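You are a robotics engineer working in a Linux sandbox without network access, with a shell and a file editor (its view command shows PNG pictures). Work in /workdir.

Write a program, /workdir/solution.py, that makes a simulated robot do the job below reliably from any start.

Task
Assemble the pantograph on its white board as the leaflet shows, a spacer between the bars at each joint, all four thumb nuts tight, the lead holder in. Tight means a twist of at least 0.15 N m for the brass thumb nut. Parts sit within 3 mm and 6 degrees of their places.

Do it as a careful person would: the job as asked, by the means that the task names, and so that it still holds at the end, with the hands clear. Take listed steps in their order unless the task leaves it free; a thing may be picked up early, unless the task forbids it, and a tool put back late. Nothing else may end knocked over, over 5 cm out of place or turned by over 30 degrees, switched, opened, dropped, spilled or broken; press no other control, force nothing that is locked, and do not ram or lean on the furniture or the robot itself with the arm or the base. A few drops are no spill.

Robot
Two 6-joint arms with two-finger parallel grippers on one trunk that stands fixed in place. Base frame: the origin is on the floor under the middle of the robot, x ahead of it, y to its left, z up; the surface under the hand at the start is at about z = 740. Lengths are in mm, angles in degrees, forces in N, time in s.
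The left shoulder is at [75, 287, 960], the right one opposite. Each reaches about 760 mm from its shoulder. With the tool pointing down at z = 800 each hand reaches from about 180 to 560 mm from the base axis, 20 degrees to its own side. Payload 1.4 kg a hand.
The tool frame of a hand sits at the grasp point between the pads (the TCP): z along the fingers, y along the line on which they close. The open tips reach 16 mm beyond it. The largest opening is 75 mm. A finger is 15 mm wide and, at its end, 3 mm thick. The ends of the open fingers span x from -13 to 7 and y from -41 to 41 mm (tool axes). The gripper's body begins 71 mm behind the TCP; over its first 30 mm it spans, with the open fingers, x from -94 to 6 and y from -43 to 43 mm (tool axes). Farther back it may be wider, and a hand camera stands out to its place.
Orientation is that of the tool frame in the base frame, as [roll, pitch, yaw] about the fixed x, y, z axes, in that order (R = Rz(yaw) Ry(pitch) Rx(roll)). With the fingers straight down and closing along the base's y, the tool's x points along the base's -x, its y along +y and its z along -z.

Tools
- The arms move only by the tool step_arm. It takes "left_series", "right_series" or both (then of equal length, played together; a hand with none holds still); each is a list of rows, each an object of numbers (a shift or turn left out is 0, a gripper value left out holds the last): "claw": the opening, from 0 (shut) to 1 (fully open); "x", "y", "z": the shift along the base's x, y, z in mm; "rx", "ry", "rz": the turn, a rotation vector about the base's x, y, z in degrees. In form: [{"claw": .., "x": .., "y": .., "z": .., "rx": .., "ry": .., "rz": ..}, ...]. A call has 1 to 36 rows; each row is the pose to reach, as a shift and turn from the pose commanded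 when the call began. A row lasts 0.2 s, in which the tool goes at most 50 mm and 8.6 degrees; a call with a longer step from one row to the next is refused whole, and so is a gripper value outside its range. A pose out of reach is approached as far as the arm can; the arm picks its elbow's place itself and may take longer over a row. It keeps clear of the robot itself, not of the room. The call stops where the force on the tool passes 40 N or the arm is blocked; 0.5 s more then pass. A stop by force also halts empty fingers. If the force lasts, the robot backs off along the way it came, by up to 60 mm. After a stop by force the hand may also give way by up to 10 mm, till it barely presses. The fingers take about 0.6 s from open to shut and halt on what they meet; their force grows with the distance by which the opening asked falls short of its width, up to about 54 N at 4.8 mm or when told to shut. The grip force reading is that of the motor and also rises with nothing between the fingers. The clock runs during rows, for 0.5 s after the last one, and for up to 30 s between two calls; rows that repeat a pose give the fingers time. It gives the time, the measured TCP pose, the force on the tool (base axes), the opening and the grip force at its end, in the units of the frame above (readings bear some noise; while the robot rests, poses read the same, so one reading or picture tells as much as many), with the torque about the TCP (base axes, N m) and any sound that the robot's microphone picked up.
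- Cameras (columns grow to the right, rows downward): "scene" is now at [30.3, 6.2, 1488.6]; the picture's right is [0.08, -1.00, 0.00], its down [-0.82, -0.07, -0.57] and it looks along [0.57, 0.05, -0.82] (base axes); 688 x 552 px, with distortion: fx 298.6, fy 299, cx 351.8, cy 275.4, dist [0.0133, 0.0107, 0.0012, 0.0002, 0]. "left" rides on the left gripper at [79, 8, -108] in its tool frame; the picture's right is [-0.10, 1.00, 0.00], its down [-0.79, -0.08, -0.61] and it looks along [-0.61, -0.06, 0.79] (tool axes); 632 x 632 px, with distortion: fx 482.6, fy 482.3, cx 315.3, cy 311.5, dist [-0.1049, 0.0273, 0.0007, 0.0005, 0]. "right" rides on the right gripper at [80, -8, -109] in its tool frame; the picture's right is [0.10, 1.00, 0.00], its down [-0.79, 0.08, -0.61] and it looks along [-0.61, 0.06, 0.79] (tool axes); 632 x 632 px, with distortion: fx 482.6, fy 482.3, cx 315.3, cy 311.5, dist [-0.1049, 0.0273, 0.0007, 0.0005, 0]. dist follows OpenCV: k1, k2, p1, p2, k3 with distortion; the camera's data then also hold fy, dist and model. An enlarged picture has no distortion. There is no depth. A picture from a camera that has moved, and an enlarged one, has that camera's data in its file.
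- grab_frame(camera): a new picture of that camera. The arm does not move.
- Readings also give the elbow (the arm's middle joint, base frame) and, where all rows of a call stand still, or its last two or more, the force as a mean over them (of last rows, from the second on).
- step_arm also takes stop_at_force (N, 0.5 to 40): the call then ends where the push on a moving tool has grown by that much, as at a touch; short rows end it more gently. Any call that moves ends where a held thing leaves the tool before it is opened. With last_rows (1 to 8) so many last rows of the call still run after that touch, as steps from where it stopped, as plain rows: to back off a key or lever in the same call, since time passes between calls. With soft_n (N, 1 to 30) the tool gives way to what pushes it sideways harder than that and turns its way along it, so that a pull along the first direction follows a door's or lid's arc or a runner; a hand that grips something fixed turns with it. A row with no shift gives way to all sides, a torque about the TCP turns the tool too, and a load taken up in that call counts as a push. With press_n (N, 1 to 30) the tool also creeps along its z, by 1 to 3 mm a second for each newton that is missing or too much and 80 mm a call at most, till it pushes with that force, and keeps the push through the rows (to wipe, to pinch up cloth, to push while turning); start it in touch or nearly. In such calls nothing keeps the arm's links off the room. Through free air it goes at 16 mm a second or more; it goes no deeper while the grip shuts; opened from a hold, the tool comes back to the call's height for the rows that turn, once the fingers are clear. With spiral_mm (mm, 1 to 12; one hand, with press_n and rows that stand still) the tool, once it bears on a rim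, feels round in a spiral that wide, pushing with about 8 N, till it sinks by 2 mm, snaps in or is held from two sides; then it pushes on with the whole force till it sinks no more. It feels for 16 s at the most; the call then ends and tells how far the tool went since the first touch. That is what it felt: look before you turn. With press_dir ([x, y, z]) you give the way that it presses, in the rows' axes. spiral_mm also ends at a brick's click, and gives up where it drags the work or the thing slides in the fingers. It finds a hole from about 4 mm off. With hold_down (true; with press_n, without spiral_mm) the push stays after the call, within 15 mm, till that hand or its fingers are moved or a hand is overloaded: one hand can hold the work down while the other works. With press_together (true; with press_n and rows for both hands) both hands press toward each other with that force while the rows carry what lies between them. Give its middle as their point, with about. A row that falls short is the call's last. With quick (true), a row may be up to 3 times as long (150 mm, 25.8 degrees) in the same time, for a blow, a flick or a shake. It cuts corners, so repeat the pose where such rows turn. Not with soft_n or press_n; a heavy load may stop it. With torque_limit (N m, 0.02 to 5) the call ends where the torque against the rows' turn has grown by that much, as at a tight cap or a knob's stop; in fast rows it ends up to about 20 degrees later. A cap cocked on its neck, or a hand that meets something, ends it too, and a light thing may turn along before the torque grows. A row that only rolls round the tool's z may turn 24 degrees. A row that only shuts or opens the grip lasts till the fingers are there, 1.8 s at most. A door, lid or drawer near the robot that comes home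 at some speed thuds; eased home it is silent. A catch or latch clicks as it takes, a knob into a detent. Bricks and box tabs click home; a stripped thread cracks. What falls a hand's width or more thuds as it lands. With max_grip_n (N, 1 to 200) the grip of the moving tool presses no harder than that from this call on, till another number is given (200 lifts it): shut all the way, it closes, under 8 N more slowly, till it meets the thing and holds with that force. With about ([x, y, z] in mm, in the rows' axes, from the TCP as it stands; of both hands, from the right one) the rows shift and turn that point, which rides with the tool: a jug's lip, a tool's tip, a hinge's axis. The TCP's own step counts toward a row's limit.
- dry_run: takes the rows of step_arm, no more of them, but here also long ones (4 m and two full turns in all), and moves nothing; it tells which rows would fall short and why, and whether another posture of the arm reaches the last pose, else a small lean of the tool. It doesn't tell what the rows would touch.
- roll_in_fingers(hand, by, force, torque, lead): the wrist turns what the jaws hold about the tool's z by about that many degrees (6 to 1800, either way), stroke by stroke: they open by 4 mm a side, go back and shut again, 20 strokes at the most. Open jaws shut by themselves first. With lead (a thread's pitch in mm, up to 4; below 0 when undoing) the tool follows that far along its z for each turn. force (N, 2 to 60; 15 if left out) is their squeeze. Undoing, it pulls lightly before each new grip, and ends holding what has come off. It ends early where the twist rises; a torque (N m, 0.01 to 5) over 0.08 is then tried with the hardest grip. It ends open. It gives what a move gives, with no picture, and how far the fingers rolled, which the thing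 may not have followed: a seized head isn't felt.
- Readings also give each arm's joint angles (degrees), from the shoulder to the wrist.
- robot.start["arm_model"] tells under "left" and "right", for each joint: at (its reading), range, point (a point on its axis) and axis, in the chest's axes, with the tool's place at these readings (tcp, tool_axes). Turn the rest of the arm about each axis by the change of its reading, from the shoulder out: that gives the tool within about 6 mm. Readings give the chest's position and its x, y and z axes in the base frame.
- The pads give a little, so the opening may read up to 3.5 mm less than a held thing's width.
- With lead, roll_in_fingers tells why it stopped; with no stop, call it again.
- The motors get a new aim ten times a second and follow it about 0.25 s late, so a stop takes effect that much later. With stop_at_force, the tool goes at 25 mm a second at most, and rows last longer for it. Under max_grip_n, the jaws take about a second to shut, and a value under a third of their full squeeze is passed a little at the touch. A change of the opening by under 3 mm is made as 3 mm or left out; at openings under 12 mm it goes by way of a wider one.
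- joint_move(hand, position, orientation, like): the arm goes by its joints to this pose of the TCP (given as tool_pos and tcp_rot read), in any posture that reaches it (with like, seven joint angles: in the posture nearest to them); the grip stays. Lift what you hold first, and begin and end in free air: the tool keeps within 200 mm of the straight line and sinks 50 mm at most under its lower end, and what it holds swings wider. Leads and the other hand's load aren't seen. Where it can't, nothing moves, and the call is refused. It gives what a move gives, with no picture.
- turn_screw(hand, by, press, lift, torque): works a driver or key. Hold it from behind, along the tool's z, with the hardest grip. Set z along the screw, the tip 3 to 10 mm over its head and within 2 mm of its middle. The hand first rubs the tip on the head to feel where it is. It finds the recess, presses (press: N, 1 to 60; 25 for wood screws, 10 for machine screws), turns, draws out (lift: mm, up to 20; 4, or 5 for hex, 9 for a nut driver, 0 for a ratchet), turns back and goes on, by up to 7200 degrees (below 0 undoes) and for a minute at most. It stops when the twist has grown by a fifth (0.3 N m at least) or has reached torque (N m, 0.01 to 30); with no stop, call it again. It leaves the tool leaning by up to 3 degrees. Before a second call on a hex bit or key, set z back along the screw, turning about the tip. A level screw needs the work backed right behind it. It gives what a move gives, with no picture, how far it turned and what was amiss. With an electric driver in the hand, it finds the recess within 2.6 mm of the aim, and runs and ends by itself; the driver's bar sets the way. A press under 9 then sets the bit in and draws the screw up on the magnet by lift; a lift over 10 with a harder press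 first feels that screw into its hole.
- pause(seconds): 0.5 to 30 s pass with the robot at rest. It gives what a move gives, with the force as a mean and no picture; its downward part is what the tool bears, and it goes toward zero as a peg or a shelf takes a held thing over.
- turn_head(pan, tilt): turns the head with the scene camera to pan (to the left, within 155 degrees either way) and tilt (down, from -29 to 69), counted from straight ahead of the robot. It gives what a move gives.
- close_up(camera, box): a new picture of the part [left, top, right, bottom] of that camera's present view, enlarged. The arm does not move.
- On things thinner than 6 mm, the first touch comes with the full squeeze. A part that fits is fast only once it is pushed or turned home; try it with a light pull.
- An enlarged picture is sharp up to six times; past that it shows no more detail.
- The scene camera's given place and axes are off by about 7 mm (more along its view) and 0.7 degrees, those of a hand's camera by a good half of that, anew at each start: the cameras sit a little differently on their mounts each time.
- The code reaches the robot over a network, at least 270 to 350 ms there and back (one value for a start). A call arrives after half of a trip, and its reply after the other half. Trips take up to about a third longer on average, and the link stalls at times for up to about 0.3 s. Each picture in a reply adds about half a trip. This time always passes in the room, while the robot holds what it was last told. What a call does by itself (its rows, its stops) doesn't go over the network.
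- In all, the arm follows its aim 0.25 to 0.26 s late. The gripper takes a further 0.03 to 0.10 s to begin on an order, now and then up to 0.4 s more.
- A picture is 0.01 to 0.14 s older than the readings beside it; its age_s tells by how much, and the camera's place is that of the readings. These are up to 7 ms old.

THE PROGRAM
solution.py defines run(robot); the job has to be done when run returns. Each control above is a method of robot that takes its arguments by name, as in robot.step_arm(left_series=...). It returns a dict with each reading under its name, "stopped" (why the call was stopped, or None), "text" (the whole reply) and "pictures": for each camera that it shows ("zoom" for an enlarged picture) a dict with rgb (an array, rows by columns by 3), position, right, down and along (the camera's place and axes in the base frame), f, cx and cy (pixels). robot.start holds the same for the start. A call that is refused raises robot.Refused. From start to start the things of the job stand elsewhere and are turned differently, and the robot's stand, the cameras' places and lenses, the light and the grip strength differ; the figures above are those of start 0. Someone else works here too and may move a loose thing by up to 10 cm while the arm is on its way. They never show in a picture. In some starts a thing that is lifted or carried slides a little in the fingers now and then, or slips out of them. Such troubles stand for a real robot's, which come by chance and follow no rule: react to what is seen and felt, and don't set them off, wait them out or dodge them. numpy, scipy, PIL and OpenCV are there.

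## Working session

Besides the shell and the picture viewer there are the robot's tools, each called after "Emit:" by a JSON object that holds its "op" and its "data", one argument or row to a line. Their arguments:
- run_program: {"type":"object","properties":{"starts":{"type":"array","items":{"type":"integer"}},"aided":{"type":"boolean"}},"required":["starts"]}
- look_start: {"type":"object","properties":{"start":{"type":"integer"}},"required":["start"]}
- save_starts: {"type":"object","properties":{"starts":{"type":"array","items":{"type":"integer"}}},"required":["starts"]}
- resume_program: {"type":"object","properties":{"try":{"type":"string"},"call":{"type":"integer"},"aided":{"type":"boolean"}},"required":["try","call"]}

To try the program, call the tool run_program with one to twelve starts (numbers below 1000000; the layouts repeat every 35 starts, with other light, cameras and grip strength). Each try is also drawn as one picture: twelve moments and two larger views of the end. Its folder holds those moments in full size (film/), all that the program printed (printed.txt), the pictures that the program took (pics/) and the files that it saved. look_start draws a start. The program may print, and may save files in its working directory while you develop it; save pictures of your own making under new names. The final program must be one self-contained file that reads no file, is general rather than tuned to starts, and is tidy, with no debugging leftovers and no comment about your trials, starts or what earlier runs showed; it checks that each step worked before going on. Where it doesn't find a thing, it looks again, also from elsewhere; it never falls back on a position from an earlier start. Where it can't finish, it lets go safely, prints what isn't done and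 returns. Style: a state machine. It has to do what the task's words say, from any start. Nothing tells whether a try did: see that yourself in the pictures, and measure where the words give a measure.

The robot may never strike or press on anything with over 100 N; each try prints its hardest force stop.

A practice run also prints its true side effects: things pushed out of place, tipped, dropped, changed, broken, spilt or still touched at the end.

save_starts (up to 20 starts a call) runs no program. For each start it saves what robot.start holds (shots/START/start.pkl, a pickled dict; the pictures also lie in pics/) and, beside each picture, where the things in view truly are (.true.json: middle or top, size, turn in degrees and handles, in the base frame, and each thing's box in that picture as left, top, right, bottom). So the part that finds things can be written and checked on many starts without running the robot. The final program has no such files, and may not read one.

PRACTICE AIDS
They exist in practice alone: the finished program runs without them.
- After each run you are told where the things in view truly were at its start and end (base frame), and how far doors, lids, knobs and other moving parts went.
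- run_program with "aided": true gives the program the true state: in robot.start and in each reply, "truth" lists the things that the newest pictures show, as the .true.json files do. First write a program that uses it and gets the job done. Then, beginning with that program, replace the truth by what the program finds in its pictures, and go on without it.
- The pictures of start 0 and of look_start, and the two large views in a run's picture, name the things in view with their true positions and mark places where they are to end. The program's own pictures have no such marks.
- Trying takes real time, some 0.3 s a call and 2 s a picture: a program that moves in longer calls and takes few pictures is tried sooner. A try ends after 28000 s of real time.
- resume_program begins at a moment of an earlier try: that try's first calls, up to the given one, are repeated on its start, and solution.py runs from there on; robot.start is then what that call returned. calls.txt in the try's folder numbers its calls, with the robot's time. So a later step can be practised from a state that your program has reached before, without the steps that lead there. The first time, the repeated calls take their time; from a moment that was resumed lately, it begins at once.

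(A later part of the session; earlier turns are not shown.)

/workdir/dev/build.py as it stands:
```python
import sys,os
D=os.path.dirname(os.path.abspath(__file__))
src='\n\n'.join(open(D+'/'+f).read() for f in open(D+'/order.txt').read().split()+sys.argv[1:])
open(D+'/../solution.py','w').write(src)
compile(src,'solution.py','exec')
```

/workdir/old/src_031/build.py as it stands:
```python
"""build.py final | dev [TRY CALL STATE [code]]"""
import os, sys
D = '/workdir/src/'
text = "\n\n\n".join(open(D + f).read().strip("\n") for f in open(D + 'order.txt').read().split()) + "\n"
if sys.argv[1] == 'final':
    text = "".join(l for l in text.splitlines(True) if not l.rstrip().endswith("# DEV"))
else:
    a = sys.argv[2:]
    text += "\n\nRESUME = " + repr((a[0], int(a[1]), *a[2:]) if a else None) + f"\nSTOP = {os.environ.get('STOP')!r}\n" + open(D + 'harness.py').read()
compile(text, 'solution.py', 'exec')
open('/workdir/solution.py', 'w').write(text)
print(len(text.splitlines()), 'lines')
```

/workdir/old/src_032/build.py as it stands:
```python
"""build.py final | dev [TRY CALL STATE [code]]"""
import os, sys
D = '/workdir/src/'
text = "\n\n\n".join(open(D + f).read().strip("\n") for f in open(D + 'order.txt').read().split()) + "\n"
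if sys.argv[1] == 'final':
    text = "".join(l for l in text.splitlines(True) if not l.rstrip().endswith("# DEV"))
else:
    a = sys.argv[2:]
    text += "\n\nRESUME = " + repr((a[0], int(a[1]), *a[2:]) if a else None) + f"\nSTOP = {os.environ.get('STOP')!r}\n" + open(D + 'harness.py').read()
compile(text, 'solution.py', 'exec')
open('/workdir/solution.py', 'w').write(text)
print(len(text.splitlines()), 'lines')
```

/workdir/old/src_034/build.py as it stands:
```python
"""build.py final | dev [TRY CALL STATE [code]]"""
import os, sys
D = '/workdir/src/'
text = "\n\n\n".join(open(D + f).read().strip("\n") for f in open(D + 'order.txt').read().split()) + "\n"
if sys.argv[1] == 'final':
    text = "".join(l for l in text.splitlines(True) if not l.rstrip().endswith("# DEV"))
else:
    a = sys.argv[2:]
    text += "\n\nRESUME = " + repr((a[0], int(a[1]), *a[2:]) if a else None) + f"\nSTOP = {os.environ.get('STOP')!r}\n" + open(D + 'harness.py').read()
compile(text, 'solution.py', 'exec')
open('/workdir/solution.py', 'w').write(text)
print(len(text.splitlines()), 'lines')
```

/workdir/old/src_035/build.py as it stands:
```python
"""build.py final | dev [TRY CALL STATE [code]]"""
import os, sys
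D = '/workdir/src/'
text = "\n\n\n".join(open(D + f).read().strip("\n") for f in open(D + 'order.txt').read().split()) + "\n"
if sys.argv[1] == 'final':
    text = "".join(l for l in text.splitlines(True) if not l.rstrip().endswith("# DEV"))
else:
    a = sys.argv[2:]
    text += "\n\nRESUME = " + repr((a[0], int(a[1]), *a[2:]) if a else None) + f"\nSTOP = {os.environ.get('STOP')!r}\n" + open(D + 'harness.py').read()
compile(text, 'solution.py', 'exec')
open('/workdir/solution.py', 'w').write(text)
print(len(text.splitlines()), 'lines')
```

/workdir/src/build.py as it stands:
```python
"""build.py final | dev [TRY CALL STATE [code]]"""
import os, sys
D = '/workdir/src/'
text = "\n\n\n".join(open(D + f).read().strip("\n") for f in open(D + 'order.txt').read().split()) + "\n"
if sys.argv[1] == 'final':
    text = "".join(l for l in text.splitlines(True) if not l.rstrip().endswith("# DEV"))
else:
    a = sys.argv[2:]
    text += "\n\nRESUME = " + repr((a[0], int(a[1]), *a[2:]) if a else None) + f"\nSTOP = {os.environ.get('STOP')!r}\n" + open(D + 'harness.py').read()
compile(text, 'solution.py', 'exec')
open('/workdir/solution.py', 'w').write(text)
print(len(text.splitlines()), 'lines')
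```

```bash
cd /workdir; grep -v -E "merit|mat |] board|line|step" runs/037_start158/log.txt | cut -c1-220 | head -80
```

```text
[245 495s] {'OPENBLAS_NUM_THREADS': '1', 'OMP_NUM_THREADS': '1'} 2
[245 495s] == RECOVER real 0 cpu 2
[245 495s] == SURVEY real 0 cpu 2
[251 500s]   seen long blue bar 0.98 [508.5 458.7 766.1] 0.11 0.62 False
[251 500s]   seen long brown bar 0.97 [493.8 243.  782.6] 88.52 91.37 False
[251 500s]   seen short pale bar 1.0 [499.2 278.9 766. ] 0.13 169.57 False
[251 500s]   seen short pale bar 0.98 [508.8 400.5 766.1] 0.12 0.48 False
[251 500s] == CHOOSE real 24 cpu 11
[251 500s] == FETCH real 26 cpu 13
[251 500s] FETCH long brown bar from anchor to top left cost 8.13 at [493.8 243.  782.6] lean 6.96 width 6 skew 0 slack 0.0 roll 0.03 margin 36.32
[251 500s]   viewpoint 0.0 0.0 0.0 1536 1536 1655
[253 519s]     search 1.0 0.53 379 [-0.6 -6.9  0.1  2.4  1.1 -0.8]
[253 519s]     search 0.6 0.8 567 [ 0.7 -7.6 -5.9  1.1 -0.3 -1. ]
[253 519s] loose long brown bar [ 0.7 -7.6 -5.9  1.1 -0.3 -1. ] 0.8 567 truth [502.0, 241.0, 760.0] tilt 90 yaw 0.0 d [-15.7   0.4  16.7] mytilt 89.6
[253 519s] TROUBLE FETCH the long brown bar is not where it was
[253 519s] == RECOVER real 41 cpu 14
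[255 523s] == SURVEY real 45 cpu 14
[261 528s]   seen long brown bar 0.94 [499.8 247.7 768.4] 88.96 91.57 False
[261 528s] == CHOOSE real 65 cpu 20
[261 528s] == FETCH real 66 cpu 21
[261 528s] FETCH long brown bar from anchor to top left cost 9.2 at [499.8 247.7 768.4] lean 3.88 width 6 skew 0 slack 0.0 roll 0.02 margin 28.69
[261 528s]   viewpoint 0.0 0.0 0.0 1492 1492 1492
[263 543s]     search 1.0 0.99 231 [-6.7 -3.1 -0.4  0.5  5.8 -1. ]
[263 543s] loose long brown bar [-6.7 -3.1 -0.4  0.5  5.8 -1. ] 0.99 231 truth [502.0, 241.0, 760.0] tilt 90 yaw 0.0 d [-2.1  0.7  8. ] mytilt 89.4
[263 543s] == CHOOSE real 80 cpu 22
[263 543s] == FETCH real 82 cpu 23
[263 543s] FETCH long brown bar from anchor to top left cost 9.36 at [506.5 251.  764.4] lean 37.05 width 6 skew 0 slack 0.0 roll 0.01 margin 54.51
[263 543s]   viewpoint 0.0 0.0 0.0 1447 1447 2089
[265 549s]     search 1.0 0.87 610 [-0.2  1.  -0.2  1.4 -2.2 -0.3]
[265 549s] loose long brown bar [-0.2  1.  -0.2  1.4 -2.2 -0.3] 0.87 610 truth [502.0, 241.0, 760.0] tilt 90 yaw 0.0 d [-1.9 -0.2  4.2] mytilt 90.8
[267 554s]    settle [-0.6  1.6  0.2  0.2 -0.   0.3]
[269 556s] gripped 5.1 [ 0.3  0.6 -0.6 -0.2  0.1 -0.1]
[271 558s]     search 1.0 0.88 336 [ 1.   0.4  1.3 -0.  -0.2 -0. ]
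[271 558s] load long brown bar [ 1.   0.4  1.3 -0.  -0.2 -0. ] 0.88 336 truth [503.0, 241.0, 812.0] tilt 90 yaw 0.0 d [-2.7 -0.2  3. ] mytilt 90.8
[271 558s] == CARRY real 105 cpu 24
[271 558s] CARRY False [457.5  -5.2 768. ] lean 44.65
[273 562s]     search 1.0 0.91 339 [ 0.7 -0.1  0.9 -0.1 -0.2 -0. ]
[273 562s] load long brown bar [ 0.7 -0.1  0.9 -0.1 -0.2 -0. ] 0.91 339 truth [453.0, -15.0, 819.0] tilt 120 yaw -21.0 d [-1.4  1.4  1.2] mytilt 60.1
[273 562s] == LAY_DOWN real 115 cpu 25
[279 573s] == FETCH real 136 cpu 25
[279 573s] FETCH long brown bar from anchor to top left cost 1.04 at [453.9 -14.4 761. ] lean 0.0 width 22 skew 0 slack 0.0 roll 0.0 margin 29.69
[279 573s]   viewpoint 0.0 0.0 0.0 1262 1262 1297
[281 576s]     search 1.0 1.0 427 [-1.6  0.3 -0.4  0.  -0.  -0. ]
[281 576s] loose long brown bar [-1.6  0.3 -0.4  0.  -0.  -0. ] 1.0 427 truth [450.0, -24.0, 759.0] tilt 180 yaw -22.0 d [-0.4  1.3 -0.4] mytilt 0.0
[284 582s] gripped 21.3 [ 0.9  0.4 -0.5  0.  -0.2 -0.1]
[286 583s]     search 1.0 0.99 190 [-0.9  0.1 -0.6  0.   0.1  0.5]
[286 583s] load long brown bar [-0.9  0.1 -0.6  0.   0.1  0.5] 0.99 190 truth [449.0, -23.0, 811.0] tilt 180 yaw -22.0 d [ 0.5  1.5 -0.1] mytilt 0.3
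[286 583s] == CARRY real 153 cpu 26
[286 583s] CARRY True [537.  118.3 773. ] lean 0.1
[288 587s]     search 1.0 0.99 190 [ 0.  0. -0. -0.  0.  0.]
[288 587s] load long brown bar [ 0.  0. -0. -0.  0.  0.] 0.99 190 truth [532.0, 110.0, 814.0] tilt 180 yaw -32.0 d [-1.6  0.3  0.6] mytilt 0.2
[288 587s] == INSERT real 160 cpu 26
[289 587s]     search 1.0 0.97 348 [-0.3 -0.1 -0.2  0.   0.  -0.1]
[291 590s]     search 1.0 0.96 401 [-0.2 -0.2 -0.2  0.   0.  -0. ]
[293 593s]     search 1.0 0.96 422 [ 0.  -0.4 -0.2  0.   0.  -0. ]
[295 596s]     search 1.0 0.98 397 [ 0.4  0.5 -0.1  0.   0.   0.1]
[297 598s]     search 1.0 0.97 395 [-0.3 -0.6  0.1 -0.   0.  -0.1]
[299 602s]     search 1.0 0.95 190 [ 0.  -0.  -0.1  0.   0.  -0.1]
[299 602s] load long brown bar [ 0.  -0.  -0.1  0.   0.  -0.1] 0.95 190 truth [531.0, 111.0, 792.0] tilt 180 yaw -32.0 d [-0.9  0.5  0.6] mytilt 0.1
[301 604s]     search 1.0 0.97 190 [-0. -0. -0.  0.  0. -0.]
[301 604s] load long brown bar [-0. -0. -0.  0.  0. -0.] 0.97 190 truth [531.0, 111.0, 786.0] tilt 180 yaw -32.0 d [-0.2  1.  -0.1] mytilt 0.1
[303 607s]     search 1.0 0.98 190 [ 0. -0. -0. -0. -0. -0.]
[303 607s] load long brown bar [ 0. -0. -0. -0. -0. -0.] 0.98 190 truth [531.0, 111.0, 778.0] tilt 180 yaw -32.0 d [-0.2  0.7 -0. ] mytilt 0.1
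[305 610s]     search 1.0 0.94 190 [ 0. -0.  0.  0. -0. -0.]
[305 610s] load long brown bar [ 0. -0.  0.  0. -0. -0.] 0.94 190 truth [531.0, 111.0, 772.0] tilt 180 yaw -32.0 d [-0.1  1.4 -0.1] mytilt 0.1
[306 612s]   pressed [-0.1  1.1 -0.6  0.   0.1  0.3] F[0.5, -0.2, 4.7] T[0.0, 0.0, 0.03] gap 21.3
[309 616s] == CHECK real 217 cpu 28
[309 616s] STOPPED
[309 616s] END ['short pale bar from tracer to right', 'spacer on the top joint', 'spacer on the left joint', 'spacer on the right joint', 'spacer on the tracer joint', 'short pale bar from left to tracer', 'long blue ba
```

```bash
cd /workdir; STOP=CHECK python3 src/build.py dev 036_start158 226 RECOVER
```

```text
2214 lines
```

Emit:
{"op": "resume_program", "data": {
  "try": "036_start158",
  "call": 226,
  "aided": true
}}

```text
start 158: the program ran to its end; ended at 504 s after 32 calls; force stops 0; side effects: none; picture: runs/038_start158/film.png
truly, at the start (base frame, mm): pantograph board middle [526.0, 50.0, 763.0], turned -88.0 degrees; long brown bar middle [503.0, 325.0, 764.0], turned 0.0 degrees; short pale bar middle [503.0, 385.0, 764.0], turned 0.0 degrees; long blue bar middle [503.0, 443.0, 764.0], turned 0.0 degrees; short pale bar middle [503.0, 267.0, 764.0], turned 0.0 degrees; black pivot middle [553.0, -175.0, 772.0], turned -82.0 degrees; white spacer middle [478.0, -175.0, 759.0], turned -90.0 degrees; black pivot middle [606.0, -366.0, 772.0], turned 84.0 degrees; white spacer middle [478.0, -230.0, 759.0], turned -90.0 degrees; black pivot middle [682.0, -164.0, 750.0], turned 114.0 degrees; white spacer middle [478.0, -285.0, 759.0], turned -90.0 degrees; red tracer pivot middle [534.0, -219.0, 772.0], turned 7.0 degrees; white spacer middle [478.0, -340.0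, 759.0], turned -90.0 degrees; green pencil socket middle [514.0, -387.0, 769.0], turned -107.0 degrees; orange lead holder middle [620.0, -285.0, 803.0], turned -90.0 degrees; brass thumb nut middle [398.0, -175.0, 755.0], turned -90.0 degrees
truly, at the end (base frame, mm): pantograph board middle [526.0, 50.0, 763.0], turned -88.0 degrees; long brown bar middle [532.0, 111.0, 771.0], turned -33.0 degrees; short pale bar middle [503.0, 267.0, 764.0], turned 0.0 degrees; black pivot middle [531.0, 111.0, 773.0], turned -89.0 degrees; white spacer middle [478.0, -175.0, 759.0], turned -90.0 degrees; black pivot middle [623.0, 52.0, 773.0], turned 91.0 degrees; white spacer middle [478.0, -230.0, 759.0], turned -90.0 degrees; black pivot middle [535.0, -11.0, 773.0], turned 92.0 degrees; white spacer middle [478.0, -285.0, 759.0], turned -90.0 degrees; red tracer pivot middle [443.0, 48.0, 773.0], turned 1.0 degrees; white spacer middle [478.0, -340.0, 759.0], turned -90.0 degrees; green pencil socket middle [447.0, -75.0, 770.0], turned -88.0 degrees; orange lead holder middle [620.0, -285.0, 803.0], turned -90.0 degrees; brass thumb nut middle [398.0, -175.0, 755.0], turned -90.0 degrees; brass thumb nut middle [398.0, -230.0, 755.0], turned -90.0 degrees; brass thumb nut middle [389.0, -290.0, 755.0], turned -47.0 degrees
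```

```bash
cd /workdir; grep -v -E "merit|mat |] board|line|step" runs/038_start158/log.txt | cut -c1-220 | head -24; cat src/t_plan.py | head -40; ls shots | tr '\n' ' '
```

```text
[226 448s] {'OPENBLAS_NUM_THREADS': '1', 'OMP_NUM_THREADS': '1'} 2
[226 448s] == RECOVER real 0 cpu 2
[228 450s] == SURVEY real 3 cpu 2
[234 456s]   seen long brown bar 0.92 [516.9 257.5 769.4] 21.36 -89.48 False
[234 456s] == CHOOSE real 28 cpu 9
[234 456s] == FETCH real 28 cpu 10
[234 456s] FETCH long brown bar from anchor to top left cost 2.36 at [516.9 257.5 769.4] lean 23.5 width 22 skew 0 slack 0.0 roll 0.36 margin 39.17
[234 456s]   viewpoint 0.0 0.0 0.0 1639 1639 2006
[236 471s]     search 1.0 0.9 558 [-0.3 -0.9  0.6  0.1  0.2 -0. ]
[236 471s] loose long brown bar [-0.3 -0.9  0.6  0.1  0.2 -0. ] 0.9 558 truth [511.0, 251.0, 768.0] tilt 23 yaw 0.0 d [-0.5  1.   0.1] mytilt 21.2
[239 477s] gripped 21.1 [ 0.6  0.1 -0.5 -0.2  0.1  0.2]
[241 478s]     search 1.0 0.99 366 [-0.3 -0.   0.1 -0.   0.   0. ]
[241 478s] load long brown bar [-0.3 -0.   0.1 -0.   0.   0. ] 0.99 366 truth [512.0, 251.0, 811.0] tilt 22 yaw 0.0 d [-1.5  1.3  0.8] mytilt 21.2
[241 478s] == CARRY real 57 cpu 11
[241 478s] CARRY True [537.  118.3 773. ] lean 10.0
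[243 482s]     search 1.0 0.99 367 [-0.1  0.   0.2 -0.  -0.  -0. ]
[243 482s] load long brown bar [-0.1  0.   0.2 -0.  -0.  -0. ] 0.99 367 truth [533.0, 113.0, 815.0] tilt 2 yaw -32.0 d [-1.5 -0.8 -0.2] mytilt 0.2
[243 482s] == INSERT real 68 cpu 11
[244 482s]     search 1.0 0.95 376 [-0.5 -1.3 -0.1 -0.   0.  -0.1]
[246 486s]     search 1.0 0.94 429 [ 0.   0.3 -0.1 -0.   0.   0. ]
[248 489s]     search 1.0 0.99 367 [-0.  0.  0. -0.  0. -0.]
[248 489s] load long brown bar [-0.  0.  0. -0.  0. -0.] 0.99 367 truth [532.0, 111.0, 793.0] tilt 1 yaw -33.0 d [-0.3 -0.  -0.6] mytilt 0.1
[250 492s]     search 1.0 0.97 367 [ 0. -0. -0. -0.  0.  0.]
[250 492s] load long brown bar [ 0. -0. -0. -0.  0.  0.] 0.97 367 truth [532.0, 111.0, 786.0] tilt 1 yaw -33.0 d [-0.1  0.2  0.1] mytilt 0.1
import sys; sys.path.insert(0,'/workdir/src')
import lib
from lib import *
lib.log=lambda *a:None
class R: start=pickle.load(open('/workdir/shots/0/start.pkl','rb'))
NAMES={'long brown bar':BROWN,'short pale bar':PALE,'long blue bar':BLUE,'black pivot':BLACK,'white spacer':SPACER,'red tracer pivot':RED,'green pencil socket':GREEN,'orange lead holder':HOLDER,'brass thumb nut':NUT}
def scene_of(n,flip=0,seed=0):
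    sc=Scene(None); rng=np.random.default_rng(seed+n)
    if os.path.exists(f'/tmp/scene{n}.pkl') and not seed:
        sc.board,m,sc.leaflet,sc.front,ps=pickle.load(open(f'/tmp/scene{n}.pkl','rb'))
        sc.mats={RACK:m[0],STANDS:m[1]}
        for p,T in zip(sc.parts,ps): p.pose=T
        return sc
    L=layout(n); g=lambda nm:[t for t in L if t['name']==nm]
    b=g('pantograph board')[0]; br=g('long brown bar')[0]['centre']
    sc.board=flat(*b['centre'][:2],BOARD_TOP,b['yaw']+90)
    sc.mats={RACK:flat(br[0],br[1]+30,MAT_TOP),STANDS:flat(br[0],br[1]-590,MAT_TOP)}
    sc.leaflet=flat(br[0]+200,br[1]-285,TABLE); sc.front=br[0]-197
    for nm,k in NAMES.items():
        ps=sc.loose(k)
        if k is NUT:
            for p,y in zip(ps,(90,35,-20,-75)): p.pose=sc.mats[STANDS]@flat(-105,y,0)
            continue
        if k is SPACER:
            for p,y in zip(ps,(90,35,-20,-75)): p.pose=sc.mats[STANDS]@flat(-25,y,8)
            continue
        for p,t in zip(ps,g(nm)):
            s=k.shape.skin; c=(s.min(0)+s.max(0))/2
            Rm=turn(2,t['yaw']+(180*flip if k is BLUE else 0)) if t['tilt']<3 else turn(2,rng.uniform(0,360))@turn(1,90)
            p.pose=pose(Rm,np.array(t['centre'])-Rm@c)
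            if t['tilt']>3: p.pose=raised(p.pose,-sc.ground().clearance(p.pose[None],s)[0])
    return sc
def plan(n,flip=0,seed=0,verb=False):
    sc=scene_of(n,flip,seed); arms=[Arm(R,h) for h in SIDE]; out=[]; t0=time.time(); hops=0
    for goal in GOALS[:int(os.environ.get('N',99))]:
        routes=[Route(sc,arms,p,goal) for p in sc.loose(goal.kind) if p.pose is not None]
        routes.sort(key=lambda r:r.pick(False)[0])
        for r in routes:
            c,arm,gr=r.pick()
            if np.isfinite(c): break
0 1 10 105 11 12 13 14 15 16 17 18 19 2 20 21 22 23 24 25 26 27 28 29 3 30 31 32 33 34 4 5 6 7 8 9 
```

```bash
cd /workdir; (python3 src/t_survey.py '036_*' > /tmp/sv.txt 2>&1 &); python3 src/t_job.py n 0 13 18 25 > /tmp/tj.txt 2>&1; sleep 5; cat /tmp/sv.txt; cut -c1-700 /tmp/tj.txt
```

```text
0 cpu 17 missing []
0 cpu 15 missing []
9 cpu 17 missing []
11 cpu 17 missing ['spacer'] white[ 3. 55.  0.] tilt 0/0
13 cpu 17 missing [] black[-8.  1.  9.] tilt 67/66
14 cpu 19 missing []
0 sim 1652 cpu 43 gre1R36w14m34>35 red1R35w6m42>35 bla14R44w20m29>44+ bla8L10w20m52>10+ bla4L42w6m13>48 bla5R10w6m30>10+ bla1L28w6m70>28 bla4R52w6m23>52 lon0L20w22m56>20 sho0L20w22m53>20 spa4L44w20m30>44 spa6L52w20m21>52 spa3R35w20m62>35 spa3R35w20m56>35 sho0L20w22m45>20 lon6L20w22m41>20+ lon1R20w22m55>20 thu2L48w25m61>48/l64p52m21 thu1L35w25m26>35/l96p28m22 thu1R35w25m52>35/r80p44m25 thu1R35w25m56>35/l184p10m23 lea2R40w12m26>40
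13 sim 1535 cpu 37 gre1R20w14m32>20 red2R40w6m32>40 bla2L40w6m57>40 bla4R10w6m37>10+ bla0L20w6m57>20 bla18R38w6m13!s16r6>55+ bla2R44w6m64!s0r0>44 lon0L20w22m56>20 sho0L10w22m40>10 spa3L40w20m43>40 spa3L44w20m32>44 spa3R44w20m59>44 spa3R35w20m69>35 sho0L20w22m37>20 lon8L20w22m18>20+ lon2L28w22m23>28 thu2L40w25m58>40/l72p48m27 thu1L35w25m38>35/l112p20m20 thu1L40w25m31>40/l104p35m26 thu1R40w25m51>40/l184p10m26 lea1R40w12m27>40
18 sim 1463 cpu 38 gre0R10w20m43>10 red0R20w6m51>20 bla3R48w6m54>48 bla1R40w6m63>40 bla16R44w47m21>44+ bla7R44w6m52>46+ bla1R28w6m64>28 lon0L10w22m52>10 sho0L10w22m52>10 spa3L40w20m25>40 spa3R40w20m54>40 spa2R28w20m63>28 spa2R20w20m64>20 sho0L10w22m47>10 lon5L10w22m43>10+ lon1R20w22m64>20 thu1L40w25m53>40/l80p44m24 thu1L40w25m30>40/l176p10m17 thu1R28w25m43>28/r96p28m24 thu0R20w25m47>20/r144p20m23 lea1R28w12m35>28
25 sim 1586 cpu 40 gre2R41w14m33>40 red11R10w6m27>10+ red7L44w6m45>46+ red0L10w6m38>10 bla2R48w6m39>48 bla2R44w6m24>44 bla18R48w47m19!s24r0>48+ bla7R44w6m48!s0r0>46+ bla1R28w6m40!s0r0>28 lon0L10w22m43>10 sho0L10w22m41>10 spa4R48w20m49>48 spa3R40w20m63>40 spa1R20w20m32>20 spa2R20w20m54>20 sho0L10w22m36>10 lon9L10w22m36>10+ lon4L32w22m28>32 thu1L40w25m38>40/l64p44m25 thu1R40w25m50>40/l136p20m21 thu1R28w25m57>28/r104p28m22 thu0R20w25m57>20/l184p10m26 lea1R40w12m31>40
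```

```bash
cd /workdir; python3 src/build.py final; awk 'length>120{print FILENAME": "FNR": "length}' solution.py; grep -n -E "DEV|log\(|overlay|spy|resume|checkpoint|versus|status\(" solution.py; python3 -m pyflakes solution.py 2>&1 | head; python3 - <<'E'
import ast,builtins,re
src=open('/workdir/solution.py').read(); t=ast.parse(src)
defs=set()
for n in ast.walk(t):
    if isinstance(n,(ast.FunctionDef,ast.ClassDef)): defs.add(n.name)
    if isinstance(n,ast.Name) and isinstance(n.ctx,ast.Store): defs.add(n.id)
    if isinstance(n,ast.arg): defs.add(n.arg)
    if isinstance(n,ast.alias): defs.add((n.asname or n.name).split('.')[0])
    if isinstance(n,ast.ExceptHandler) and n.name: defs.add(n.name)
used={n.id for n in ast.walk(t) if isinstance(n,ast.Name) and isinstance(n.ctx,ast.Load)}
attrs={n.attr for n in ast.walk(t) if isinstance(n,ast.Attribute) and isinstance(n.ctx,ast.Load)}
print('undefined',used-defs-set(dir(builtins)))
print('unused',sorted(d for d in defs-used-attrs if not d.startswith('_')))
print('attrs never read',{n.attr for n in ast.walk(t) if isinstance(n,ast.Attribute) and isinstance(n.ctx,ast.Store)}-attrs)
E
```

```text
2017 lines
381:        return np.log(cv2.GaussianBlur(self.rgb.astype(np.float32), (0, 0), 0.6) + 40.0)
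771:        level = np.log((rgb + 8.0) / (grey + 8.0))
1004:        level = np.log(sample(wide.rgb, wide.project(stack(xs[:, None], ys, TABLE))) + 8.0)
1110:            products = gradient_products(np.log(rgb.astype(np.float32) + 40), 0.6)
python3.13: No module named pyflakes
undefined set()
unused ['carry', 'check', 'choose', 'fetch', 'finish', 'insert', 'lay_down', 'reach_nut', 'recover', 'run_down', 'seek', 'tighten']
attrs never read set()
```

```bash
cd /workdir; mkdir -p old/src_039; cp src/*.py src/order.txt solution.py old/src_039/; wc -l solution.py; grep -n "DEV" solution.py | head; python3 -c "import ast;ast.parse(open('solution.py').read())"; ls
```

```text
2017 solution.py
cases
dev
exp
old
pics
runs
shots
solution.py
src
start0
```

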